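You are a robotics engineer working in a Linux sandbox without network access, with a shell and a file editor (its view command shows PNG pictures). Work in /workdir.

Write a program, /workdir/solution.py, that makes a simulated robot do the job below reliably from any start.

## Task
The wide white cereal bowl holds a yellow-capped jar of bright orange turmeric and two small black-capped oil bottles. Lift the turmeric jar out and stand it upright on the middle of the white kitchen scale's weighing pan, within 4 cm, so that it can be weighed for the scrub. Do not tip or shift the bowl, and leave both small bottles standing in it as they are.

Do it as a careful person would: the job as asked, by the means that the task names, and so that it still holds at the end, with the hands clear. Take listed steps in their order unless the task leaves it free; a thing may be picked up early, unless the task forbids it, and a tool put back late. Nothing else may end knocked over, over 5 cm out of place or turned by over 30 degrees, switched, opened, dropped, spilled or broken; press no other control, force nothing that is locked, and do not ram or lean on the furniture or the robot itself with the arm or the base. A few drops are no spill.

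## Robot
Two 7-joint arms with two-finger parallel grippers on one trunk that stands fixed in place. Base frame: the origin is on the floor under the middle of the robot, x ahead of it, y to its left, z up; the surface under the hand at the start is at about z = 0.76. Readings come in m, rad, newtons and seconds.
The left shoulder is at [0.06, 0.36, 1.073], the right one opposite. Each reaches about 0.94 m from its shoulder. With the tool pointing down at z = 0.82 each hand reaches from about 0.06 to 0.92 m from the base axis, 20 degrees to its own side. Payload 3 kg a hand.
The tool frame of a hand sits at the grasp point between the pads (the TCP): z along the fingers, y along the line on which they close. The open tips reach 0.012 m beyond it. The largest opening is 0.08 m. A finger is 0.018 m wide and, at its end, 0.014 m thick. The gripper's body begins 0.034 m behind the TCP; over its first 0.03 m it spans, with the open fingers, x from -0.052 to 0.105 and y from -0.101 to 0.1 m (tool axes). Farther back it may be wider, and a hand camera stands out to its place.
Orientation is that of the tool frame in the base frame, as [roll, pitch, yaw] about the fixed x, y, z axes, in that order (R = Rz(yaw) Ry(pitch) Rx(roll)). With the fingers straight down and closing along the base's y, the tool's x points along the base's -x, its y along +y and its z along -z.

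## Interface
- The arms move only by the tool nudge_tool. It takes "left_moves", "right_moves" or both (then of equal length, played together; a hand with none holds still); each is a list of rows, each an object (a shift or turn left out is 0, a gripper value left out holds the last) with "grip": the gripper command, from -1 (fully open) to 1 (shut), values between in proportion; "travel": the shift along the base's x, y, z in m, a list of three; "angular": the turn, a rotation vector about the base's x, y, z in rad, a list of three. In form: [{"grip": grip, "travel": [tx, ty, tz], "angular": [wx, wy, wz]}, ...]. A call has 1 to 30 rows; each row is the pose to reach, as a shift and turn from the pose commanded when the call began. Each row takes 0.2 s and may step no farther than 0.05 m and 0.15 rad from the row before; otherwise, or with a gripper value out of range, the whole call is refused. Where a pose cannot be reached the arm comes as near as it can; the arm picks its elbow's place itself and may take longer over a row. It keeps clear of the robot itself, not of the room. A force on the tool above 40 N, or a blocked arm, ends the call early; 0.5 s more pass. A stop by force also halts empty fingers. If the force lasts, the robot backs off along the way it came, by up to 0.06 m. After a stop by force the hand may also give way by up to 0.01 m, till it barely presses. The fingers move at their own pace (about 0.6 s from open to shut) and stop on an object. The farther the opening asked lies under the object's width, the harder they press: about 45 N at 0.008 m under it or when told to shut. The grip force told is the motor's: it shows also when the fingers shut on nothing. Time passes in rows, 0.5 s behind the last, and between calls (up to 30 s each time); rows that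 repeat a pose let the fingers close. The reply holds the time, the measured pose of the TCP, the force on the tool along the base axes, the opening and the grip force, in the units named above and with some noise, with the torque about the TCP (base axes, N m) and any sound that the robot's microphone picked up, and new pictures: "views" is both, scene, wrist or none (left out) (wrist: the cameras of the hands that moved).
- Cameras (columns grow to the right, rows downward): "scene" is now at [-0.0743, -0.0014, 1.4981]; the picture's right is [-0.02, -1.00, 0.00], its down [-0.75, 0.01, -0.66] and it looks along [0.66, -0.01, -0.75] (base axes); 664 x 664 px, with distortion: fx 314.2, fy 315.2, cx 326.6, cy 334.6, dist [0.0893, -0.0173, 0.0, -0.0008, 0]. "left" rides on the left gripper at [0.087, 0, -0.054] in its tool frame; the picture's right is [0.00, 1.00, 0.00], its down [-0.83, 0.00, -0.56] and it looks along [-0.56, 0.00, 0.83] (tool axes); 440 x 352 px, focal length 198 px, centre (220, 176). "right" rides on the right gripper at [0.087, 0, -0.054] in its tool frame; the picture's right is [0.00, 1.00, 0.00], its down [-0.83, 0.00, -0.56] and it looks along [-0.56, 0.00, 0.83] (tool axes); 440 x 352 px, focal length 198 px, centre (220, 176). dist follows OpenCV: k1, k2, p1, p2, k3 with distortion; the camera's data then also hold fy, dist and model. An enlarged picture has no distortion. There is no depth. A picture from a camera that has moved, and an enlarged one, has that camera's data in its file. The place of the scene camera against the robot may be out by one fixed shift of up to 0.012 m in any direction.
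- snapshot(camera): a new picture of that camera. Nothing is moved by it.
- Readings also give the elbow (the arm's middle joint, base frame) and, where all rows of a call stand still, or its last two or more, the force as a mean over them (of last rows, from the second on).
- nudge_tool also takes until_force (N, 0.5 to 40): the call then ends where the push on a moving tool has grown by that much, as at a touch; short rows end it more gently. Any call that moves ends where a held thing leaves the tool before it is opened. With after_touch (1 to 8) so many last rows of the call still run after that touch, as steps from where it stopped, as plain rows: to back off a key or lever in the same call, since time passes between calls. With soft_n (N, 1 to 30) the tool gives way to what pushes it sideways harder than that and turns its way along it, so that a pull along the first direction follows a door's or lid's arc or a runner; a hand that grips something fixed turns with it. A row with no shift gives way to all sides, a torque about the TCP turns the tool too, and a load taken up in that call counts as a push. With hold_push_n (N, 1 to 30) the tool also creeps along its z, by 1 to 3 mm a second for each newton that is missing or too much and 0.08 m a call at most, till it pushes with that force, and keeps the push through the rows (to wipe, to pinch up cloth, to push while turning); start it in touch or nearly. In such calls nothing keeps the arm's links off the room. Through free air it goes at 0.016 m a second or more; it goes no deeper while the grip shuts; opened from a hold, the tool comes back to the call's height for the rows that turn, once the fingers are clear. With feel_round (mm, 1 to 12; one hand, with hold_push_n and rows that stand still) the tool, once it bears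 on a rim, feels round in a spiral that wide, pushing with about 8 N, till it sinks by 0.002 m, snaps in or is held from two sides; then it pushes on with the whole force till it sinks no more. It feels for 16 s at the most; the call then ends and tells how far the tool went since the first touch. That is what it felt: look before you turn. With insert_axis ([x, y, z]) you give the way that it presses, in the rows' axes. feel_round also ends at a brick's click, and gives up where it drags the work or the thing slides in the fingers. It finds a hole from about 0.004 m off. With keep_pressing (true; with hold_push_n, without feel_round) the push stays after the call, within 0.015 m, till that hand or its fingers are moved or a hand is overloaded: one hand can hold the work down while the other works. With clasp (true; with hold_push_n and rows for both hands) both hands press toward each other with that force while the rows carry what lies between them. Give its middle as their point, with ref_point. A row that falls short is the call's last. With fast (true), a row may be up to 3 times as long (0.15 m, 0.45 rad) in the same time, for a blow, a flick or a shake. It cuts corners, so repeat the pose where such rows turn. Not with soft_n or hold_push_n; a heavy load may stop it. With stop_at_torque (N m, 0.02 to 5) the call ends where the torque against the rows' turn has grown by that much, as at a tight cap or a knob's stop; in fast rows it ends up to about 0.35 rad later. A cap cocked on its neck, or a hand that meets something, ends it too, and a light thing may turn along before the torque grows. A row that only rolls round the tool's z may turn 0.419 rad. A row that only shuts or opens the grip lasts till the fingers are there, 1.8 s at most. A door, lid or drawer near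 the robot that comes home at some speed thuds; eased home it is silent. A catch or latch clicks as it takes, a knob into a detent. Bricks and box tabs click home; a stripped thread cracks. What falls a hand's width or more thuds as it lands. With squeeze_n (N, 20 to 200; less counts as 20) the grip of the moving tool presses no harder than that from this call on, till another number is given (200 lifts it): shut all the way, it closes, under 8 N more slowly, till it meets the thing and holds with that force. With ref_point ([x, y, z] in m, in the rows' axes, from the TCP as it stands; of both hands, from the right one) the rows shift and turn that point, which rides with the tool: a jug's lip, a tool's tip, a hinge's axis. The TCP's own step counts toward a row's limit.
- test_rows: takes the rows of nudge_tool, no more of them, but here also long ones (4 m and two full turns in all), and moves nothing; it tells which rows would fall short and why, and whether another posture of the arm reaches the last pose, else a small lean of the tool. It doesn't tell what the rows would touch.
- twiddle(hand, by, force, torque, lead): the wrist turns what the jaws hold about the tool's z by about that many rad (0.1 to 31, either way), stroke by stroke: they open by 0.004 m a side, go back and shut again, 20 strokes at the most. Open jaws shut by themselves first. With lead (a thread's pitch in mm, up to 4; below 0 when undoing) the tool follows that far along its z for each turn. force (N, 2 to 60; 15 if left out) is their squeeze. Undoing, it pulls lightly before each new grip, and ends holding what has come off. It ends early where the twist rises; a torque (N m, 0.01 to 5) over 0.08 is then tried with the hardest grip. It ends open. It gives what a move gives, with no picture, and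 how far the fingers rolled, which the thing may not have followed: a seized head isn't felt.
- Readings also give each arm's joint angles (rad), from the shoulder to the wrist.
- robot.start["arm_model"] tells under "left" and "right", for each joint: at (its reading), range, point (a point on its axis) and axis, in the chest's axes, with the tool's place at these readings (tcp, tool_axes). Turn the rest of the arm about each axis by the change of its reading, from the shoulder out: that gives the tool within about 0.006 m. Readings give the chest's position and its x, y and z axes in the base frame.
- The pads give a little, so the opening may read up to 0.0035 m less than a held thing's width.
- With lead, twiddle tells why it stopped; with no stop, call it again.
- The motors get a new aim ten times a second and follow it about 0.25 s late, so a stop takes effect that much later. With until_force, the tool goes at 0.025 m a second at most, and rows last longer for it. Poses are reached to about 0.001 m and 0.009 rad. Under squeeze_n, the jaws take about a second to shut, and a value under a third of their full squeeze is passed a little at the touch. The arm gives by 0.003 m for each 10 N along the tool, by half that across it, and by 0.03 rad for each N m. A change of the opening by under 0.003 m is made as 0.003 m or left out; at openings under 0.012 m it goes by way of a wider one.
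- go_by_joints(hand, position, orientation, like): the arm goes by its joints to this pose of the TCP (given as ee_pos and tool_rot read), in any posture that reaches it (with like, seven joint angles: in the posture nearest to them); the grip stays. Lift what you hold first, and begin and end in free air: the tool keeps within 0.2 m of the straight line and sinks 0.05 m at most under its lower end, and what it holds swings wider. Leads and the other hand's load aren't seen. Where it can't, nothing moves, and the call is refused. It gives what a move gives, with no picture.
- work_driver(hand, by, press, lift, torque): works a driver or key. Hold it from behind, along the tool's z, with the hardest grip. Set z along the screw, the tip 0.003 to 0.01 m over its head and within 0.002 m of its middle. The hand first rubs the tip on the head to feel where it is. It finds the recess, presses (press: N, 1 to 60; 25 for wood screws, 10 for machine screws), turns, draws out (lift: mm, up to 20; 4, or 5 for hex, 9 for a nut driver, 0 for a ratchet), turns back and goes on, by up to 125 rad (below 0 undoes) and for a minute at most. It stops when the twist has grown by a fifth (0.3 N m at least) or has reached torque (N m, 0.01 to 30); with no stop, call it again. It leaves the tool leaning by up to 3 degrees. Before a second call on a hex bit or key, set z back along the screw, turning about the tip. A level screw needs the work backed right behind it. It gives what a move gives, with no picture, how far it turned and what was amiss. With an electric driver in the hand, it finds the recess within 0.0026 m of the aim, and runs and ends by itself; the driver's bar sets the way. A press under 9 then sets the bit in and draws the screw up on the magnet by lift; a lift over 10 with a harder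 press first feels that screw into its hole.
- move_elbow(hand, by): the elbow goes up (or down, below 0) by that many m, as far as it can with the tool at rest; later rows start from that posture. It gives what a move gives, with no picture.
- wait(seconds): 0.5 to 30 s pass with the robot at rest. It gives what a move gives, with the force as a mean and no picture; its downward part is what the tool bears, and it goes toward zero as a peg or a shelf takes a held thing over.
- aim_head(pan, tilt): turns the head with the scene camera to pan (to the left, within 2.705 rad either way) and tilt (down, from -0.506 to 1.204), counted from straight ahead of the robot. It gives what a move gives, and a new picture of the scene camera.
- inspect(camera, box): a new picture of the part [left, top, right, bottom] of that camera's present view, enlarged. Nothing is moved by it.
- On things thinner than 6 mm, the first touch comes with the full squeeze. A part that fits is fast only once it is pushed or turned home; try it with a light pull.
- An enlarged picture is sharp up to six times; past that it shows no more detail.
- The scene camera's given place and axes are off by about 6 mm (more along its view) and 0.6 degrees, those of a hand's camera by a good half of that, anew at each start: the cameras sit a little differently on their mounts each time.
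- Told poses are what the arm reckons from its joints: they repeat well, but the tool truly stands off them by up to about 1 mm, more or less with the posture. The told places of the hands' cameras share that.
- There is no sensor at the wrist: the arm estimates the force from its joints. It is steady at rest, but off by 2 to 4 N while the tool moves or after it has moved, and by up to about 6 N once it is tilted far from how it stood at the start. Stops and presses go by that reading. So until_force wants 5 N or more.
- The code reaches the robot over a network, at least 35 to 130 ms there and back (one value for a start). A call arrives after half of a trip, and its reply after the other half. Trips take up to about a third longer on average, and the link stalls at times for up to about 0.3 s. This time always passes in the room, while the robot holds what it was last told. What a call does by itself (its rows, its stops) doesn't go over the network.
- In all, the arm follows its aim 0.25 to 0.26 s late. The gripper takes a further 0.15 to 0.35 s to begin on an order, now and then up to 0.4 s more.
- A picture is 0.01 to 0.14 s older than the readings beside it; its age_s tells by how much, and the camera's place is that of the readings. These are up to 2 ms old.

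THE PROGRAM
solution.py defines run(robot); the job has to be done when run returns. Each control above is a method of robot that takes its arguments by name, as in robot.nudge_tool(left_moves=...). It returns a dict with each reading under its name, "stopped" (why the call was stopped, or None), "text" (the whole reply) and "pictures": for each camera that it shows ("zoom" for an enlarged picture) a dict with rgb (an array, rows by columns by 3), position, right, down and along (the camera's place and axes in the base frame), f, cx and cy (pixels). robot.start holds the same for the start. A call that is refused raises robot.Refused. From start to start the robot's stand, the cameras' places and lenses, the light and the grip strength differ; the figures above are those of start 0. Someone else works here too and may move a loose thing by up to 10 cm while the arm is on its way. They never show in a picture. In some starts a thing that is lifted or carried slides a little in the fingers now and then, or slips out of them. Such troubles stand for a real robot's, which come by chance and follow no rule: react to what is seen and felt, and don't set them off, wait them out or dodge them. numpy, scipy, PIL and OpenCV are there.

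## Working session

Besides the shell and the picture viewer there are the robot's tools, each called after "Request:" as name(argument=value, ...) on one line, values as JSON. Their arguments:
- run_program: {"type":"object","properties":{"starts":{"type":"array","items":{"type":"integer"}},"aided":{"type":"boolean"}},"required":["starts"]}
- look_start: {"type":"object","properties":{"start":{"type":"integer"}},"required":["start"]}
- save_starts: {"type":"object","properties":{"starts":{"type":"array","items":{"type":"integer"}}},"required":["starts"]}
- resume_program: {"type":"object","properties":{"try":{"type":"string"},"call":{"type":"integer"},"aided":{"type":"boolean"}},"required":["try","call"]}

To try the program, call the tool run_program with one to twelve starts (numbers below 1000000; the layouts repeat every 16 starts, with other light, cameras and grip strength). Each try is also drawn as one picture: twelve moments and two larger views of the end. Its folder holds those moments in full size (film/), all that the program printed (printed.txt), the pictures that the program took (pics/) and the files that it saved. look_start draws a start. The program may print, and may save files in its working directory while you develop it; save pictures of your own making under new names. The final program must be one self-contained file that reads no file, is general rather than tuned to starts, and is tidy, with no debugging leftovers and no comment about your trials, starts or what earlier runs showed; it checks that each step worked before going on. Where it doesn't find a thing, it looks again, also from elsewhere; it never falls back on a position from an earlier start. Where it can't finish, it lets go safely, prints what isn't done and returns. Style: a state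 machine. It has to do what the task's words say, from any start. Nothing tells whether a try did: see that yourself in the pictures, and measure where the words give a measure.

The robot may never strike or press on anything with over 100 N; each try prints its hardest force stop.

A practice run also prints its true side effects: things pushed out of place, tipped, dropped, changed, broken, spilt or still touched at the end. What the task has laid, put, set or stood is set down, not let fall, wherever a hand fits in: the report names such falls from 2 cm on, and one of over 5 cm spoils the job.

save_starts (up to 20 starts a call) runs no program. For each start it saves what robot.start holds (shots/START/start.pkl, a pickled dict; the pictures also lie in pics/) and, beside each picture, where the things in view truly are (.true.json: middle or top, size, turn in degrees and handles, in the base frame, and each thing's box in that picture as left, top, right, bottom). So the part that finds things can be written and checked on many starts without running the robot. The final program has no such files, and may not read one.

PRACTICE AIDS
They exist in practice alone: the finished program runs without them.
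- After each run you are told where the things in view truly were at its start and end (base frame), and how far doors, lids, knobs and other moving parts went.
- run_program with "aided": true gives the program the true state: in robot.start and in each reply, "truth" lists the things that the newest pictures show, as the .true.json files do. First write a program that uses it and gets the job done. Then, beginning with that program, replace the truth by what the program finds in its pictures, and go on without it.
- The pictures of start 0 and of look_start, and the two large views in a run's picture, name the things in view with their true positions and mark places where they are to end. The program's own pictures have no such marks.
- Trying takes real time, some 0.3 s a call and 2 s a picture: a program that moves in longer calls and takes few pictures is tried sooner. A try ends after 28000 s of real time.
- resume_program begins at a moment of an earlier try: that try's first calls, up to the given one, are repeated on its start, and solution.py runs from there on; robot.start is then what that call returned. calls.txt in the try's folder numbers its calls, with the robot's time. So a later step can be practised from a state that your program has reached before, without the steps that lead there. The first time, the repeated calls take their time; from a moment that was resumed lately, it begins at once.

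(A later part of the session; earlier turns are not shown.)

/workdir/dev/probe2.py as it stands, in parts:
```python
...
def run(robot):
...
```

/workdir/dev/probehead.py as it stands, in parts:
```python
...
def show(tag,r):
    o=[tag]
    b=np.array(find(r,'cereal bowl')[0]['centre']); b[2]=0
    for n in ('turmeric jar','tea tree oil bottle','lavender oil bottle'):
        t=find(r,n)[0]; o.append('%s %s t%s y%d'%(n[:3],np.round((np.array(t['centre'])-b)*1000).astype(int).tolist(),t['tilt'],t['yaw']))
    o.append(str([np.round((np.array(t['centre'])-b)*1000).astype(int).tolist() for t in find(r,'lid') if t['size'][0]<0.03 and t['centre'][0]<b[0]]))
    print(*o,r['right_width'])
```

View /workdir/dev/m.png

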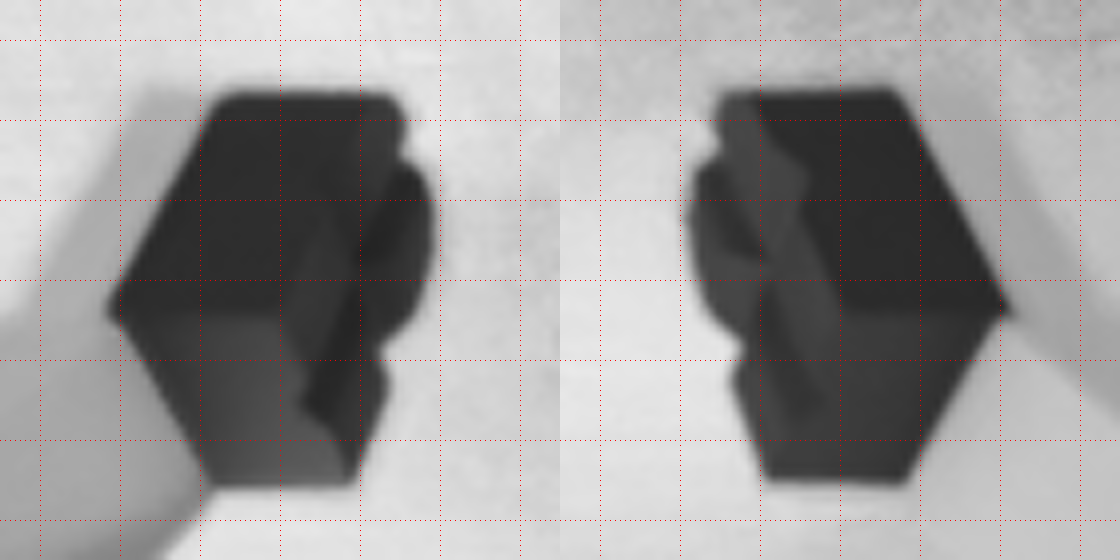

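```bash
cd /workdir; cat > dev/see.py <<'E'
"""Lift the turmeric jar out of the cereal bowl and stand it on the kitchen scale.

The right hand does the work and is guided by its own camera. Lengths are in metres,
angles in radians, and places in the robot's base frame unless said otherwise.
"""
from dataclasses import dataclass
from enum import Enum, auto
from functools import cached_property
from itertools import combinations

import cv2
import numpy as np
from scipy import ndimage
from scipy.optimize import least_squares
from scipy.spatial.transform import Rotation

UP = np.array([0.0, 0.0, 1.0])
TABLE_Z = 0.76

# The jar: heights over its foot; its parts as (height, radius) rings.
JAR_RADIUS, JAR_HEIGHT, CAP_RADIUS, CAP_MIDDLE = 0.0215, 0.103, 0.0195, 0.094
CAP_RINGS = ((0.0855, 0.0195), (0.101, 0.0195), (0.103, 0.018))
POWDER_RINGS = ((0.002, 0.019), (0.006, 0.0208), (0.074, 0.0208))

# The bowl, and the oil bottles that stand in it.
BOWL_RADIUS, BOWL_RIM_Z = 0.075, TABLE_Z + 0.068
BOTTLE_RADIUS, BOTTLE_CAP_RADIUS, BOTTLE_TOP_Z = 0.016, 0.012, TABLE_Z + 0.094

# The scale, in its own axes: from the pan's middle, x away from the display.
PAN_Z = TABLE_Z + 0.018
DISPLAY_AT, DISPLAY_HALF = np.array([-0.104, 0.0]), np.array([0.012, 0.030])
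BUTTON_AT, BUTTON_RADIUS = np.array([-0.104, -0.055]), 0.009

# The gripper, in tool axes. The pad's outline is as the hand camera sees it.
CAMERA_IN_TOOL = np.array([0.087, 0.0, -0.054])
OPEN_PAD_IN_TOOL = np.array([0.0, 0.0453, 0.0025])
PAD_OUTLINE = 0.001 * np.array([(-3.6, -11.2), (7.0, -11.2), (9.1, -4.3), (6.4, 5.8),
                                (4.3, 12.2), (-4.0, 12.2), (-10.3, 1.4)])


# ---------------------------------------------------------------- geometry

def length(vector):
    return float(np.linalg.norm(vector))


def unit(vector):
    return vector / max(length(vector), 1e-9)


def angle_between(a, b):
    return float(np.arccos(np.clip(unit(a) @ unit(b), -1, 1)))


def at_height(point, z):
    return np.array([point[0], point[1], z])


def circle(count):
    angles = np.linspace(0, 2 * np.pi, count, endpoint=False)
    return np.column_stack([np.cos(angles), np.sin(angles)])


def turned(points, yaw):
    cos, sin = np.cos(yaw), np.sin(yaw)
    return points @ np.array([[cos, sin], [-sin, cos]])


def square_to(axis):
    """Two unit vectors, as rows, square to the axis and to each other."""
    return np.linalg.svd(axis[None])[2][1:]


@dataclass
class Jar:
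    cap: np.ndarray     # middle of the cap
    axis: np.ndarray    # from the foot to the cap

    def point(self, height):
        return self.cap + (height - CAP_MIDDLE) * self.axis

    def rings(self, shape):
        spokes = circle(40) @ square_to(self.axis)
        return np.vstack([self.point(height) + radius * spokes for height, radius in shape])

    @property
    def foot(self):
        return self.point(0.0)

    @property
    def tilt(self):
        return angle_between(self.axis, UP)


@dataclass
class Scale:
    pan: np.ndarray     # middle of the pan's top
    yaw: float


# ---------------------------------------------------------------- seeing

class View:
    """A picture, freed of distortion and colour cast, with its camera."""

    def __init__(self, picture, shift=0.0):
        self.position = np.asarray(picture["position"], float) + shift
        self.axes = np.array([picture[name] for name in ("right", "down", "along")], float)
        self.focal = np.array([picture["f"], picture.get("fy", picture["f"])], float)
        self.centre = np.array([picture["cx"], picture["cy"]]) - 0.5
        self.picture = picture

    @cached_property
    def rgb(self):
        rgb = np.asarray(self.picture["rgb"], np.float32) / 255
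        if self.picture.get("dist") is not None:
            matrix = np.eye(3)
            matrix[:2] = np.column_stack([np.diag(self.focal), self.centre])
            rgb = cv2.undistort(rgb, matrix, np.asarray(self.picture["dist"], float))
        sample = rgb[::4, ::4].reshape(-1, 3)
        high, low = sample.max(axis=1), sample.min(axis=1)
        greys = sample[(high > 0.4) & (high < 0.97) & (low > 0.8 * high)]
        if len(greys) > 100:
            rgb = rgb / np.median(greys / greys.mean(axis=1, keepdims=True), axis=0)
        return rgb

    @cached_property
    def log_brightness(self):
        return np.log(self.rgb.max(axis=2) + 0.05)

    @cached_property
    def warm_masks(self):
        """The cap-yellow pixels and the turmeric-orange ones."""
        smooth = cv2.GaussianBlur(self.rgb, (0, 0), 0.6)
        hue, saturation, value = cv2.split(cv2.cvtColor(smooth, cv2.COLOR_RGB2HSV))
        chroma = saturation * value
        vivid = (chroma > 0.14) & (chroma > 0.5 * cv2.dilate(chroma, np.ones((5, 5))))
        yellow = vivid & (saturation > 0.42) & (hue >= 39.5) & (hue < 62)
        orange = vivid & (saturation > 0.42) & (hue >= 18) & (hue < 39.5)
        return cv2.morphologyEx(yellow.astype(np.uint8), cv2.MORPH_OPEN, np.ones((3, 3))), orange

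    def project(self, points):
        local = (np.asarray(points) - self.position) @ self.axes.T
        return self.centre + self.focal * local[..., :2] / np.maximum(local[..., 2:], 1e-3)

    def ray(self, pixel):
        return unit(np.append((pixel - self.centre) / self.focal, 1.0) @ self.axes)

    def pixels_per_metre(self, point):
        return self.focal[0] / max((point - self.position) @ self.axes[2], 0.02)

    def shows(self, pixels, margin=0):
        size = np.array(self.rgb.shape[1::-1]) - 1
        return np.all((pixels >= margin) & (pixels <= size - margin), axis=-1)

    def sample(self, image, places, z):
        """The image's values at a two-dimensional array of (x, y) places on the level z."""
        pixels = self.project(np.dstack([places, np.full(places.shape[:2], z)]))
        return cv2.remap(image, pixels.astype(np.float32), None, cv2.INTER_LINEAR,
                         borderMode=cv2.BORDER_REPLICATE)


def find_pad(view, pad, side):
    """Contrast and pixel of the dark finger pad that is expected at the point pad."""
    reach = 60
    corner = np.round(view.project(pad)) - reach
    patch = cv2.getRectSubPix(view.log_brightness, (2 * reach + 1,) * 2, tuple(corner + reach))
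    best = (-np.inf, None)
    for size in (0.88, 0.94, 1.0, 1.06, 1.13):
        outline = PAD_OUTLINE * (-side, 1) * size * view.pixels_per_metre(pad) + 35
        shape = cv2.fillPoly(np.zeros((71, 71), np.uint8),
                             [np.round(16 * outline).astype(np.int32)], 1, shift=4)
        outer = cv2.dilate(shape, np.ones((7, 7))) - shape
        inner = shape - cv2.erode(shape, np.ones((7, 7)))
        contrast = cv2.filter2D(patch, -1, outer / outer.sum() - inner / inner.sum())
        _, score, _, pixel = cv2.minMaxLoc(contrast[30:-30, 30:-30])
        if score > best[0]:
            best = (score, corner + 30 + pixel)
    return best


def camera_mount_error(view, tcp, turn):
    """How far the hand camera sits from its told place (tool axes), by the open pads."""
    rows, misses = [], []
    for side in (-1, 1):
        pad = tcp + turn.apply(OPEN_PAD_IN_TOOL * (1, side, 1))
        contrast, pixel = find_pad(view, pad, side)
        if contrast < 0.35:
            return None
        across = square_to(view.ray(pixel))
        rows.append(across)
        misses.append(across @ (pad - view.position))
    shift, residue = np.linalg.lstsq(np.vstack(rows), np.hstack(misses), rcond=None)[:2]
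    if length(shift) > 0.02 or residue.sum() > 0.002 ** 2:
        return None
    return turn.inv().apply(shift)


@dataclass
class CapSighting:
    view: View
    outline: np.ndarray     # pixels
    place: np.ndarray       # rough, from the outline's size


def cap_sightings(view):
    """Yellow patches whose size fits a jar cap on or over the table, the nearest first."""
    found = []
    for contour in cv2.findContours(view.warm_masks[0], cv2.RETR_EXTERNAL,
                                    cv2.CHAIN_APPROX_SIMPLE)[0]:
        hull = cv2.convexHull(contour)
        moments = cv2.moments(hull)
        if moments["m00"] < 30 or cv2.contourArea(contour) < 0.6 * moments["m00"]:
            continue
        ray = view.ray(np.array([moments["m10"], moments["m01"]]) / moments["m00"])
        area = moments["m00"] + 0.5 * cv2.arcLength(hull, True)
        solid_angle = area / view.focal.prod() * (ray @ view.axes[2]) ** 3
        place = view.position + ray * CAP_RADIUS * np.sqrt(np.pi / solid_angle)
        if place[2] > TABLE_Z - 0.45 * (view.position[2] - TABLE_Z):
            if place[2] < TABLE_Z + JAR_RADIUS:
                place += ray * (TABLE_Z + JAR_RADIUS - place[2]) / ray[2]
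            found.append(CapSighting(view, hull[:, 0].astype(float), place))
    return sorted(found, key=lambda sighting: length(sighting.place - view.position))


def powder_pixels(view, jar, margin):
    """The orange pixels within margin of where the jar's body would show."""
    hull = cv2.convexHull(np.round(view.project(jar.rings(POWDER_RINGS))).astype(np.int32))
    region = cv2.fillConvexPoly(np.zeros(view.rgb.shape[:2], np.uint8), hull, 1)
    border = 1 + int(2 * margin * view.pixels_per_metre(jar.point(JAR_HEIGHT / 2)))
    cv2.polylines(region, [hull], True, 1, border)
    pixels = cv2.findNonZero(region & view.warm_masks[1])
    return np.empty((0, 2)) if pixels is None else pixels[:, 0].astype(float)


def refine_jar(sightings, guess):
    """Fit the outlines of cap and powder to the pictures. Gives the jar and its misfit."""
    directions = circle(48)
    sideways = square_to(guess.axis)

    def posed(values):
        return Jar(guess.cap + 0.01 * values[:3], unit(guess.axis + 0.1 * values[3:] @ sideways))

    def extent(pixels):
        return (pixels @ directions.T).max(axis=0)

    def misses(values, outlines):
        jar = posed(values)
        return np.hstack([weight * (extent(view.project(jar.rings(shape))) - seen - 0.4)
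                          for view, shape, seen, weight in outlines] + [0.3 * values[3:]])

    values = np.zeros(5)
    for margin in (None, 0.012, 0.004):
        jar, outlines = posed(values), []
        for sighting in sightings:
            view = sighting.view
            tolerance = max(0.7, 0.0006 * view.pixels_per_metre(jar.cap))
            outlines.append((view, CAP_RINGS, extent(sighting.outline), 1 / tolerance))
            powder = powder_pixels(view, jar, margin) if margin else ()
            if len(powder) > 10:
                whole = extent(np.vstack([powder, sighting.outline]))
                outlines.append((view, POWDER_RINGS + CAP_RINGS, whole, 1 / tolerance))
        free = 5 if margin else 3
        fit = least_squares(lambda part: misses(np.append(part, values[free:]), outlines),
                            values[:free], loss="cauchy" if margin else "soft_l1",
                            ftol=1e-3, max_nfev=25)
        values[:free] = fit.x
    return posed(values), 2 * fit.cost / len(fit.fun)


def dark_discs(view, around, reach, z, radius, count):
    """The best (contrast, place) pairs for dark discs of this radius on the level z."""
    step = radius / 8
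    offsets = np.arange(-reach, reach, step)
    places = np.dstack(np.meshgrid(around[0] + offsets, around[1] + offsets))
    level = view.sample(view.log_brightness, places, z)
    return places, level


def find_scale(view, around, reach):
    """The scale, known by its dark tare button and the greenish display beside it."""
    step = 0.0015
    offsets = np.arange(-reach, reach, step)
    places = np.dstack(np.meshgrid(around[0] + offsets, around[1] + offsets))
    level = view.sample(view.log_brightness, places, PAN_Z)
    disc = cv2.getStructuringElement(cv2.MORPH_ELLIPSE, (2 * round(BUTTON_RADIUS / step) + 1,) * 2)
    spots = cv2.morphologyEx(level, cv2.MORPH_BLACKHAT, np.ones((len(disc) + 6,) * 2))
    spots = cv2.filter2D(spots, -1, disc / disc.sum())
    peaks = (spots == ndimage.maximum_filter(spots, len(disc))) & (spots > 0.15)
    buttons = places[peaks][np.argsort(-spots[peaks])]
    buttons = [b for b in buttons if view.shows(view.project(at_height(b, PAN_Z)), 3)][:25]

    panel = DISPLAY_AT + np.mgrid[-0.018:0.0301:0.002, -0.07:0.0501:0.002].reshape(2, -1).T
    on_display = np.all(np.abs(panel - DISPLAY_AT) < DISPLAY_HALF + 1e-4, axis=1)
    on_button = np.linalg.norm(panel - BUTTON_AT, axis=1) < BUTTON_RADIUS
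    yaws = np.radians(np.arange(-180, 180, 1.5))
    spread = np.array([turned(panel - BUTTON_AT, yaw) for yaw in yaws])
    red, green, blue = cv2.split(view.rgb)
    greenness = np.clip((2 * green - red - blue) / (green + 0.3), -0.05, 0.2)

    def likeness(image, samples, pattern):
        seen = view.sample(image, samples, PAN_Z)
        seen -= seen.mean(axis=1, keepdims=True)
        return seen @ unit(pattern - pattern.mean()) / (np.linalg.norm(seen, axis=1) + 1e-6)

    best_score, best = 0.0, None
    for button in buttons:
        scores = np.minimum(
            likeness(view.log_brightness, button + spread, -0.25 * on_display - on_button),
            likeness(greenness, button + spread, 1.0 * on_display))
        if scores.max() > best_score:
            best_score, yaw = scores.max(), yaws[scores.argmax()]
            best = Scale(at_height(button - turned(BUTTON_AT, yaw), PAN_Z), yaw)
    return best, best_score
E
cat > dev/t1.py <<'E'
import sys,pickle,glob,time,json; sys.path.insert(0,'dev')
from see import *
np.set_printoptions(precision=1,suppress=True,linewidth=200)
def find(r,n): return [t for t in r['truth'] if t['name']==n]
for s in (0,4,6,7,10,11,12,15,16):
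    L=pickle.load(open(f'runs/006_start{s}/log.pkl','rb'))
    pose=lambda r:(np.array(r['right_ee_pos']),Rotation.from_euler('xyz',r['right_tool_rot']))
    E=[camera_mount_error(View(L[i]['pictures']['right']),*pose(L[i])) for i in (0,2,3,4,13)]
    print('==',s,*[None if e is None else e*1000 for e in E]); e=np.median([x for x in E if x is not None],0)
    o=[]
    for i in (2,3,4,7,9,13):
        r=L[i]; v=View(r['pictures']['right'],pose(r)[1].apply(e))
        c=[t for t in find(r,'lid') if t['size'][0]>.03]; S=cap_sightings(v)
        if not c or not S: continue
        c=np.array(c[0]['centre']); J=find(r,'turmeric jar')[0]
        t=time.time(); j,m=refine_jar(S[:1],Jar(S[0].place,UP))
        o.append('%d:%s%s m%.1f'%(i,(j.cap-c)*1000,np.degrees(j.axis-unit(c-J['centre']))[:2].round(),m))
    print('  ',*o,'%.2fs'%(time.time()-t))
E
python3 dev/t1.py
cat > dev/t2.py <<'E'
import sys,pickle,glob,time,json; sys.path.insert(0,'dev')
from see import *
for cam in ('right','left','scene'):
  R=[]
  for s in range(76):
    d=pickle.load(open(f'shots/{s}/start.pkl','rb'))
    pan=[t['top'] for t in json.load(open(f'shots/{s}/pics/000_left.true.json'))['things'] if t['name']=='kitchen scale pan'][0]
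    t=time.time(); b,sc=find_scale(View(d['pictures'][cam]),(0.62,0),0.42)
    R.append((s,round(float(sc),2),round(length(b.pan-pan)*1000) if b else -1))
  print(cam,time.time()-t,'good',sorted(r[1] for r in R if 0<=r[2]<30)[:12],'err',sorted(r[2] for r in R if r[2]<30)[::-8],'bad',sorted((r[1],r[2]) for r in R if not 0<=r[2]<30)[-8:])
E
python3 dev/t2.py
```

```text
== 0 [0.3 0.2 2.8] [ 0.3 -0.6  2.7] [ 0.9 -0.3  2.5] [ 1.3 -0.4  3. ] [ 0.9 -0.2  2.6]
   2:[-0.7 -0.6  1.1][-3. -5.] m0.2 3:[-0.7 -1.1 -0.2][-2. -7.] m0.6 4:[-1.6  0.1 -2.9][-3.  6.] m1.6 7:[-1.   1.1 -3. ][ 0. -0.] m0.7 9:[-2.8  3.2 -4.7][-0.  1.] m0.9 13:[-0.5 -0.2 -2. ][ -1. -11.] m0.5 0.01s
== 4 [ 1.  -2.6  2.8] [ 1.4 -2.   2.4] [ 2.  -1.1  2.7] [ 1.2 -1.3  2.3] [ 0.9 -1.3  2.3]
   2:[-0.5  0.1 -0.1][-3. -5.] m0.2 3:[ 0.2 -1.   0.1][-3. -5.] m0.6 4:[-1.   0.5 -2.6][-0.  5.] m1.5 7:[ 0.7 -0.3 -0.5][  3. -12.] m0.5 13:[-0.1  3.5 -3. ][ 2. -4.] m1.3 0.01s
== 6 [ 1.8  2.7 -0.8] [ 1.5  2.2 -0.3] [ 1.6  1.2 -0.4] [ 1.6  1.  -0.3] [ 1.6  1.3 -0.5]
   2:[-0.1 -2.1  1.9][-3. -6.] m0.3 3:[-0.1 -1.4 -0.8][  0. -16.] m0.6 4:[-1.   0.4 -2. ][-2.  6.] m1.6 7:[-1.1  1.8 -2.6][-1.  1.] m0.7 9:[-1.5  4.6 -4.7][0. 3.] m0.7 13:[-0.  -1.7 -0.7][  2. -11.] m0.5 0.02s
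== 7 [ 1.9 -1.8 -4.3] [ 1.5 -1.5 -4.1] [ 1.2 -2.2 -3.9] [ 1.1 -2.  -4. ] [ 1.  -2.  -3.8]
   2:[-0.7 -1.7  1.9][-5. -6.] m0.3 3:[-0.3 -1.5 -0.1][  2. -17.] m0.7 4:[-1.3  1.  -4. ][-2.  8.] m1.6 7:[-0.7 -0.2 -0.1][-0.  1.] m0.2 9:[-0.2 -0.1 -0.7][-0. -2.] m0.4 13:[-0.1 -0.6 -0.6][  3. -11.] m0.5 0.02s
== 10 [ 1.8 -2.   1.1] [ 2.  -2.3  1.3] [ 2.6 -1.8  1.1] [ 3.2 -1.7  1.2] [ 3.1 -2.   1. ]
   2:[-2.5 -0.7  2.4][-2. -6.] m0.4 3:[-0.4 -1.3  0.5][-1. -6.] m0.7 4:[-0.9  1.9 -3.3][-3.  5.] m1.5 7:[-0.5  2.4 -3.1][-0.  1.] m0.9 9:[-2.2  4.5 -5.4][1. 4.] m1.2 13:[-1.2  0.3 -1.9][ 0. -7.] m0.6 0.02s
== 11 [0.8 2.4 5.1] [0.7 3.3 5.1] [0.6 3.2 5.3] [0.9 3.5 4.7] [0.7 3.6 5. ]
   2:[-1.4 -0.5  1.7][-3. -6.] m0.3 3:[ 0.1 -1.9  0.2][ -1. -14.] m0.7 4:[ 0.  -0.3 -1.6][-2.  4.] m1.5 7:[-0.1  1.  -2.2][-0.  1.] m0.6 9:[-1.   4.  -2.8][0. 3.] m0.7 13:[-0.  -0.7 -0.4][  2. -12.] m0.4 0.02s
== 12 [ 4.8  1.9 -4.9] [ 4.   2.5 -4.8] [ 3.1  1.9 -4.6] [ 3.5  1.7 -4.4] [ 3.7  1.7 -4.6]
   2:[-0.8 -1.9  2.1][-4. -5.] m0.3 3:[-0.  -2.2  0.4][ -1. -14.] m0.7 4:[-2.6  4.3 -4.5][-1. -9.] m1.8 7:[-1.2  2.  -2.6][-1.  1.] m0.9 9:[-2.7  5.9 -5.2][-0.  4.] m1.2 13:[ 0.4 -1.2 -1.2][  1. -12.] m0.5 0.02s
== 15 [ 3.4 -0.8 -2.8] [ 3.3 -0.7 -2.7] [ 3.3 -0.4 -2. ] [ 3.8 -0.4 -2.5] [ 3.5 -0.3 -2.3]
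   2:[-1.2 -0.8  1. ][-3. -6.] m0.3 3:[-0.1 -1.3  0.4][  0. -12.] m0.6 4:[-0.8  1.1 -2.9][-2.  7.] m1.5 7:[-0.   1.6 -2. ][1. 1.] m0.7 9:[-1.7  4.6 -4.5][-1.  2.] m0.7 13:[-0.3 -0.4 -0.8][  1. -11.] m0.5 0.02s
== 16 [-1.1  3.   8.9] [-1.   3.1  9.2] [-0.8  1.6  8.6] [-1.2  1.6  9.3] [-1.   1.5  9.3]
   2:[ 0.7 -1.7  2.1][-4. -6.] m0.3 3:[-0.2 -1.2 -0. ][ -1. -15.] m0.7 4:[-0.6  2.1 -4.8][-2.  7.] m1.9 7:[-0.3  3.  -3.1][-1.  1.] m1.1 9:[-1.5  2.1 -1.9][-1. -0.] m1.1 13:[-0.2  0.9 -0.8][ 0. -3.] m0.7 0.02s
right 1.048741102218628 good [0.69, 0.7, 0.7, 0.7, 0.71, 0.72, 0.72, 0.72, 0.72, 0.73, 0.73, 0.73] err [10, 7, 6, 5, 4, 4, 3, 3, 2, 1] bad []
left 1.219698429107666 good [0.65, 0.67, 0.68, 0.68, 0.7, 0.71, 0.71, 0.71, 0.72, 0.73, 0.74, 0.74] err [11, 4] bad [(0.48, 189), (0.48, 324), (0.48, 324), (0.48, 325), (0.48, 327), (0.5, 318), (0.5, 320), (0.51, 319)]
scene 1.150850772857666 good [0.68, 0.68, 0.69, 0.69, 0.7, 0.7, 0.71, 0.71, 0.72, 0.72, 0.73, 0.73] err [28, 20, 15, 13, 11, 9, 8, 6, 3] bad [(0.5, 455), (0.52, 382), (0.52, 395), (0.53, 368), (0.53, 383), (0.75, 30), (0.76, 38), (0.77, 35)]
```

```bash
cd /workdir; python3 - <<'E'
s=open('dev/see.py').read()
def cut(s,a,b,new):
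    i=s.index(a); j=s.index(b,i); return s[:i]+new+s[j:]
s=cut(s,'# The jar: heights','# The bowl,','''# The jar, with heights over its foot. The powder shows over and under the label.
JAR_RADIUS, JAR_HEIGHT = 0.0215, 0.103
CAP_RADIUS, CAP_MIDDLE = 0.0195, 0.094
CAP_SPAN, POWDER_SPAN, BASE_SPAN = (0.0855, 0.1025), (0.055, 0.074), (0.002, 0.009)

''')
s=cut(s,'    def rings(self','    @property\n    def foot','''    def outline(self, eye, span, radius):
        """The closed outline of the part between two heights, as it shows from the eye."""
        eye_height = (eye - self.foot) @ self.axis
        toward = eye - self.point(eye_height)
        front, side = unit(toward), unit(np.cross(self.axis, toward))
        grazing = np.arccos(radius / max(length(toward), 1.02 * radius))
        near = np.linspace(-grazing, grazing, 15)
        far = np.linspace(-grazing, grazing - 2 * np.pi, 15)
        end_face_shows = (eye_height < span[0] <= BASE_SPAN[0], eye_height > span[1] >= CAP_SPAN[1])
        low, high = (self.point(height) + radius * (np.outer(np.cos(arc), front)
                                                    + np.outer(np.sin(arc), side))
                     for height, arc in zip(span, (far if end else near for end in end_face_shows)))
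        return np.vstack([low, np.linspace(low[-1], high[-1], 8)[1:-1],
                          high[::-1], np.linspace(high[0], low[0], 8)[1:-1]])

''')
s=cut(s,'    def warm_masks','    def project','''    def warm_colours(self):
        """How cap-yellow, and how turmeric-orange, each pixel is."""
        smooth = cv2.GaussianBlur(self.rgb, (0, 0), 0.6)
        hue, saturation, value = cv2.split(cv2.cvtColor(smooth, cv2.COLOR_RGB2HSV))
        vivid = ramp(saturation * value / (value + 0.15), 0.12, 0.55)
        return (vivid * ramp(hue, 34, 40) * ramp(hue, 68, 60),
                vivid * ramp(hue, 10, 20) * ramp(hue, 44, 39))

''')
s=s.replace('def circle(count):','''def ramp(values, zero, one):
    return np.clip((values - zero) / (one - zero), 0, 1)


def circle(count):''')
s=s.replace('''    for contour in cv2.findContours(view.warm_masks[0], cv2.RETR_EXTERNAL,
                                    cv2.CHAIN_APPROX_SIMPLE)[0]:''','''    yellow, orange = view.warm_colours
    mask = ((yellow > 0.55) & (yellow >= orange)).astype(np.uint8)
    mask = cv2.morphologyEx(mask, cv2.MORPH_OPEN, np.ones((3, 3)))
    for contour in cv2.findContours(mask, cv2.RETR_EXTERNAL, cv2.CHAIN_APPROX_SIMPLE)[0]:''')
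s=cut(s,'@dataclass\nclass CapSighting','def cap_sightings','')
s=s.replace('found.append(CapSighting(view, hull[:, 0].astype(float), place))','found.append(place)').replace('lambda sighting: length(sighting.place - view.position)','lambda place: length(place - view.position)')
s=s.replace('def cap_sightings','def yellow_caps').replace('"""Yellow patches whose size fits a jar cap on or over the table, the nearest first."""','"""Rough places of the yellow patches whose size fits the jar\'s cap, the nearest first."""')
s=cut(s,'def powder_pixels','def find_scale','''def jar_outlines(view, jar):
    """The outlines of cap, powder and base in the picture."""
    parts = ((CAP_SPAN, CAP_RADIUS), (POWDER_SPAN, JAR_RADIUS), (BASE_SPAN, JAR_RADIUS))
    return view.project([jar.outline(view.position, *part) for part in parts])


def colour_edges(view, outlines, reach):
    """For each outline point: its outward normal, and the offset and strength of the edge
    that the part's colour has along it."""
    ahead = np.roll(outlines, -1, axis=1) - np.roll(outlines, 1, axis=1)
    normals = ahead[..., ::-1] * (1, -1)
    normals *= np.sign((normals * outlines).sum(axis=(1, 2), keepdims=True))
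    normals /= np.linalg.norm(normals, axis=2, keepdims=True) + 1e-9
    steps = np.arange(-np.ceil(reach) - 1.5, np.ceil(reach) + 1.51, 0.5)
    pixels = (outlines[:, :, None] + steps[:, None] * normals[:, :, None]).astype(np.float32)
    yellow, orange = view.warm_colours
    colour = np.array([cv2.remap(image, part, None, cv2.INTER_LINEAR,
                                 borderMode=cv2.BORDER_REPLICATE)
                       for image, part in zip((yellow, orange, orange), pixels)])
    drops, steps = colour[..., :-6] - colour[..., 6:], steps[3:-3]
    drops = ndimage.uniform_filter1d(drops, 3) * (1 - 0.4 * (steps / steps[-1]) ** 2)
    return normals, steps[drops.argmax(axis=2)], ramp(drops.max(axis=2), 0.1, 0.5)


def fit_jar(view, jar):
    """Draw the jar's outlines onto the picture's colour edges.

    Gives the jar, and the shares of the cap's, powder's and base's outline that lie on edges.
    """
    def nudged(change):
        return Jar(jar.cap + 0.001 * change[:3],
                   unit(jar.axis + 0.02 * change[3:] @ square_to(jar.axis)))

    for reach in (0.008, 0.008, 0.006, 0.005, 0.004, 0.003, 0.002, 0.002):
        reach = max(2.0, reach * view.pixels_per_metre(jar.cap))
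        outlines = jar_outlines(view, jar)
        normals, offsets, strengths = colour_edges(view, outlines, reach)
        effects = np.array([((jar_outlines(view, nudged(change)) - outlines) * normals)
                            .sum(axis=2).ravel() for change in np.eye(5)])
        change = np.zeros(5)
        for tolerance in (reach, reach / 2, reach / 4, reach / 4):
            misses = (offsets.ravel() - change @ effects) / tolerance
            weighted = effects * strengths.ravel() / (1 + misses ** 2) ** 2
            change = np.linalg.solve(weighted @ effects.T + 0.05 * np.eye(5),
                                     weighted @ offsets.ravel())
        jar = nudged(change)
    _, offsets, strengths = colour_edges(view, jar_outlines(view, jar), reach)
    return jar, (strengths * ramp(np.abs(offsets), reach, reach / 3)).mean(axis=1)


''')
open('dev/see.py','w').write(s)
t=open('dev/t1.py').read().replace('cap_sightings','yellow_caps').replace('refine_jar(S[:1],Jar(S[0].place,UP))','fit_jar(v,Jar(S[0],UP))').replace("m%.1f'","%s'").replace('.round(),m))','.round(),(m*10).astype(int)))').replace("print('==',s,*[None if e is None else e*1000 for e in E]); ","")
open('dev/t1.py','w').write(t)
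E
python3 dev/t1.py; cat > dev/t3.py <<'E'
import sys,pickle; sys.path.insert(0,'dev')
from see import *
def draw(v,j,size=500):
    O=jar_outlines(v,j); c=(O.reshape(-1,2).min(0)+O.reshape(-1,2).max(0))/2; h=np.ptp(O.reshape(-1,2),axis=0).max()*0.58; k=size/2/h
    im=cv2.warpAffine(np.clip(v.rgb*255,0,255).astype('u1'),np.array([[k,0,size/2-k*c[0]],[0,k,size/2-k*c[1]]]),(size,size),flags=cv2.INTER_CUBIC)
    for o in O:
        for p in o: cv2.circle(im,tuple(np.round((p-c)*k+size/2).astype(int)),2,(0,0,255),-1)
    return im[...,::-1]
if __name__=='__main__':
    L=pickle.load(open('runs/005_start8/log.pkl','rb')); M=pickle.load(open('runs/006_start12/log.pkl','rb'))
    V=[View([r['pictures']['zoom'] for r in L if 'zoom' in r.get('pictures',{})][0]),View(M[3]['pictures']['right']),View(M[9]['pictures']['right'])]
    cv2.imwrite('dev/m.png',np.hstack([draw(v,fit_jar(v,Jar(yellow_caps(v)[0],UP))[0]) for v in V]))
E
python3 dev/t3.py
```

```text
   2:[-0.9 -1.4  1.3][-4. -7.] [9 5 6] 3:[-0.7 -0.5 -1.3][ 1. -4.] [9 6 2] 4:[-1.9  2.  -2.6][-1. -1.] [7 7 1] 7:[-0.9  0.8 -2.5][ 1. -2.] [7 6 5] 9:[-1.9  1.5 -3. ][ 0. -1.] [7 6 4] 13:[-0.8  1.3 -4.4][ 1. -2.] [10  5  1] 0.02s
   2:[-0.8 -1.1  2.2][-3. -7.] [9 5 6] 3:[ 0.1 -0.1 -1.5][ 0. -3.] [9 6 1] 4:[-0.9  1.1 -1.7][-1. -2.] [7 7 1] 7:[ 0.6  0.3 -1.3][ 1. -2.] [9 5 1] 13:[-4.2  8.7 -4.6][ 3. -6.] [9 5 0] 0.02s
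   2:[-0.3 -3.1  2.6][-4. -7.] [9 5 6] 3:[-0.2 -0.9 -0.6][ 0. -2.] [9 6 1] 4:[-1.1  1.4 -1.3][-1. -1.] [7 7 1] 7:[-0.6  0.4 -0.9][-0. -1.] [7 6 5] 9:[-0.2  2.  -2.3][1. 0.] [7 6 5] 13:[-0.3 -0.2 -3.3][ 1. -1.] [9 5 0] 0.02s
   2:[-0.8 -2.8  3.5][-5. -7.] [9 6 6] 3:[-0.5 -0.2 -1.1][ 1. -4.] [9 5 0] 4:[-0.7  0.6 -1.1][ 0. -4.] [6 6 0] 7:[-0.9  0.8 -1. ][ 0. -0.] [9 5 5] 9:[-0.6  0.9 -1.6][ 2. -2.] [9 6 4] 13:[-0.4 -1.  -1.3][  4. -12.] [9 3 6] 0.02s
   2:[-2.6 -1.4  1.4][-3. -8.] [9 5 6] 3:[-0.4 -0.3 -1.3][ 1. -4.] [9 6 2] 4:[-1.1  2.5 -1.9][ 0. -2.] [7 6 1] 7:[-0.3  1.6 -2. ][1. 0.] [7 6 4] 9:[-1.2  2.7 -3.1][ 0. -1.] [7 6 3] 13:[-2.   2.  -5.2][ 1. -1.] [9 5 2] 0.02s
   2:[-1.4 -1.2  1.4][-4. -6.] [9 5 6] 3:[-0.  -0.7 -0.9][ 1. -4.] [9 6 0] 4:[-0.3  0.9 -1.3][-0. -2.] [7 7 1] 7:[-0.1  0.8 -1.6][ 0. -0.] [7 6 5] 9:[-0.   3.  -1.7][1. 1.] [7 6 5] 13:[-0.3  0.9 -3.2][ 2. -4.] [9 6 1] 0.02s
   2:[-0.7 -2.7  1.1][-4. -7.] [9 5 6] 3:[-0.2 -0.8 -1.1][ 1. -5.] [9 6 1] 4:[-1.4  0.9 -1.4][-0. -3.] [7 6 1] 7:[-1.1  1.1 -1.5][-0. -0.] [7 5 4] 9:[-1.5  4.5 -3.5][0. 1.] [7 6 4] 13:[ 0.1  0.6 -4.3][ 2. -4.] [10  6  1] 0.02s
   2:[-1.3 -1.8  2.5][-3. -7.] [9 5 6] 3:[-0.1 -0.5 -0.5][ 1. -4.] [9 6 1] 4:[-1.   1.9 -1.6][-0. -1.] [7 7 1] 7:[ 0.1  1.  -1.2][ 1. -1.] [7 6 5] 9:[-0.8  3.  -2.8][1. 0.] [7 6 4] 13:[-0.6  1.2 -3.9][ 2. -4.] [10  6  1] 0.02s
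   2:[ 1.  -2.3  0.4][-4. -7.] [9 5 6] 3:[-0.5  0.1 -1.2][ 1. -5.] [9 6 0] 4:[-0.6  0.3 -0.8][ 0. -4.] [7 6 0] 7:[-0.3  0.5 -0.7][ 0. -1.] [7 6 5] 9:[-1.4  2.3 -1.8][ 0. -1.] [7 6 2] 13:[-0.8  2.4 -4.1][ 2. -2.] [9 5 1] 0.02s
```

View /workdir/dev/m.png

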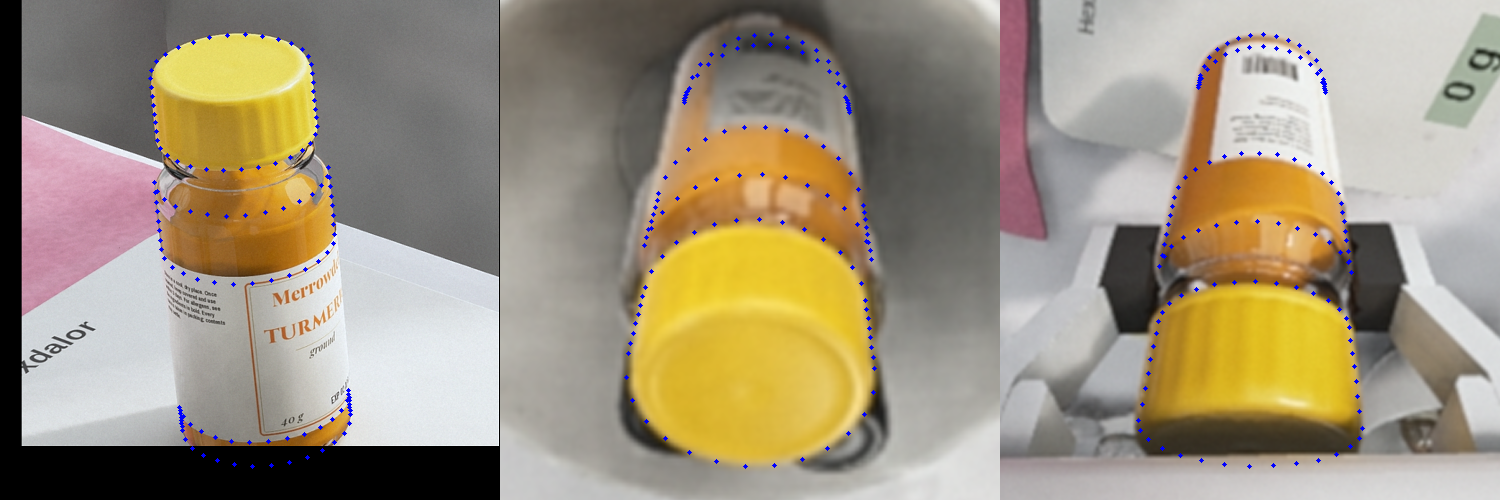

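```bash
cd /workdir; python3 - <<'E'
s=open('dev/see.py').read()
def cut(s,a,b,new):
    i=s.index(a); j=s.index(b,i) if b else len(s); return s[:i]+new+s[j:]
s=s.replace('(0.055, 0.074)','(0.0568, 0.074)').replace('CAP_RADIUS, CAP_MIDDLE = 0.0195,','CAP_RADIUS, CAP_MIDDLE = 0.0194,')
s=s.replace('''        effects = np.array([((jar_outlines''','''        if length(outlines[2, 7] - outlines[1, 7]) < 3 * reach:
            strengths[2] = 0    # seen this steeply, the base can't be told from the powder
        effects = np.array([((jar_outlines''')
s=s.replace('def find_scale','''def find_bottles(view, jar):
    """Tops of the (at most two) black-capped bottles beside the jar, seen from above."""
    offsets = np.mgrid[-0.06:0.0601:0.001, -0.06:0.0601:0.001].reshape(2, -1).T
    offsets = offsets[np.linalg.norm(offsets, axis=1) > CAP_RADIUS + BOTTLE_CAP_RADIUS - 0.003]
    places = jar.cap[:2] + offsets

    def ring(share):
        spokes = share * BOTTLE_CAP_RADIUS * circle(20)
        return view.sample(view.log_brightness, places[:, None] + spokes, BOTTLE_TOP_Z)

    inside = np.hstack([ring(0.4), ring(0.8)])
    darkness = np.median(view.log_brightness[::4, ::4]) - inside.mean(axis=1)
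    roundness = np.clip(ring(1.2) - ring(0.85), -0.2, 0.4).mean(axis=1)
    scores = np.where((darkness > 0.8) & (roundness > 0.08), darkness + 2 * roundness, 0.0)
    bottles = []
    while len(bottles) < 2 and scores.max() > 0:
        best = places[scores.argmax()]
        bottles.append(at_height(best, BOTTLE_TOP_Z))
        DBG.append((darkness[scores.argmax()], roundness[scores.argmax()]))
        scores[np.linalg.norm(places - best, axis=1) < 2.1 * BOTTLE_CAP_RADIUS] = 0
    return bottles
DBG=[]

def find_scale''')
open('dev/see.py','w').write(s)
E
python3 dev/t1.py | cut -c1-250 | head -5; cat > dev/t4.py <<'E'
import sys,pickle,glob,time,json; sys.path.insert(0,'dev')
from see import *
import cProfile,pstats
np.set_printoptions(precision=2,suppress=True,linewidth=200)
def find(r,n): return [t for t in r['truth'] if t['name']==n]
for s in (0,4,6,7,10,11,12,15,16):
    r=pickle.load(open(f'runs/006_start{s}/log.pkl','rb'))[2]
    v=View(r['pictures']['right']); j=fit_jar(v,Jar(yellow_caps(v)[0],UP))[0]; DBG.clear(); t=time.time()
    print(s,[((b-j.cap)[:2]*1000).round().tolist() for b in find_bottles(v,j)],np.ravel(DBG),round(time.time()-t,2))
d=pickle.load(open(f'shots/1/start.pkl','rb'))
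cProfile.run("find_scale(View(d['pictures']['right']),(0.62,0),0.42)",'/tmp/p'); pstats.Stats('/tmp/p').sort_stats('tottime').print_stats(4)
E
python3 dev/t4.py | grep .
```

```text
   2:[-0.7 -1.2  0.1][-3. -6.] [9 6 4] 3:[-0.6 -0.7 -1. ][ 1. -3.] [9 6 2] 4:[-1.8  1.5 -2.5][-1. -1.] [7 7 1] 7:[-0.9  0.4 -2.2][ 1. -2.] [7 6 5] 9:[-1.7  0.9 -2.7][ 0. -1.] [7 6 4] 13:[-0.6  0.9 -3.9][ 1. -2.] [10  5  1] 0.02s
   2:[-0.6 -0.7  0.9][-2. -5.] [9 6 2] 3:[ 0.3 -0.6 -0.9][ 0. -2.] [9 6 2] 4:[-0.8  0.7 -1.6][-1. -1.] [7 7 1] 7:[ 0.7 -0.  -0.9][ 1. -2.] [9 5 1] 13:[-0.6  3.5 -2.7][ 3. -6.] [10  5  0] 0.02s
   2:[-0.3 -2.9  2.8][-3. -6.] [9 5 5] 3:[-0.1 -1.4 -0.1][-0. -2.] [9 5 1] 4:[-1.   0.6 -0.9][-1. -1.] [7 7 1] 7:[-0.5  0.1 -0.7][ 0. -1.] [7 6 5] 9:[-0.1  1.7 -2.1][1. 0.] [7 6 5] 13:[-0.2 -0.6 -2.7][ 1. -1.] [9 5 1] 0.02s
   2:[-0.8 -2.4  3. ][-4. -7.] [9 6 5] 3:[-0.3 -0.8 -0.5][ 1. -3.] [9 5 0] 4:[-0.9  1.  -2.1][-1. -1.] [7 6 0] 7:[-1.   0.8 -1. ][ 0. -0.] [9 6 5] 9:[-0.5  0.6 -1.4][ 2. -2.] [9 6 4] 13:[-0.5  1.2 -4. ][ 2. -3.] [9 5 0] 0.02s
   2:[-2.5 -1.3  1.6][-2. -7.] [9 6 4] 3:[-0.3 -0.8 -0.6][ 1. -3.] [9 5 2] 4:[-1.2  2.5 -2.4][-0. -1.] [7 6 1] 7:[-0.3  1.3 -1.8][ 1. -0.] [7 6 4] 9:[-1.1  2.4 -3. ][ 0. -1.] [7 6 3] 13:[-1.8  1.7 -4.8][ 1. -1.] [9 5 2] 0.02s
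0 [[-22.0, 28.0], [9.0, 34.0]] [1.42 0.36 1.28 0.33] 0.09
4 [[-23.0, 27.0], [8.0, 34.0]] [1.53 0.35 1.43 0.31] 0.08
6 [[-22.0, 28.0], [8.0, 33.0]] [1.42 0.36 1.39 0.32] 0.07
7 [[-22.0, 26.0], [7.0, 31.0]] [1.45 0.34 1.29 0.28] 0.08
10 [[-22.0, 27.0], [8.0, 33.0]] [1.4  0.33 1.2  0.3 ] 0.08
11 [[-22.0, 29.0], [9.0, 35.0]] [1.47 0.36 1.37 0.33] 0.08
12 [[-23.0, 26.0], [7.0, 30.0]] [1.42 0.32 1.24 0.29] 0.07
15 [[-23.0, 26.0], [7.0, 31.0]] [1.46 0.35 1.34 0.29] 0.08
16 [[-22.0, 29.0], [10.0, 36.0]] [1.47 0.34 1.33 0.33] 0.08
Thu Dec 31 05:57:12 2026    /tmp/p
         4368 function calls (4367 primitive calls) in 1.242 seconds
   Ordered by: internal time
   List reduced from 130 to 4 due to restriction <4>
   ncalls  tottime  percall  cumtime  percall filename:lineno(function)
       90    0.751    0.008    0.751    0.008 /workdir/dev/see.py:155(project)
        1    0.142    0.142    1.242    1.242 /workdir/dev/see.py:309(find_scale)
       51    0.054    0.001    0.054    0.001 {remap}
```

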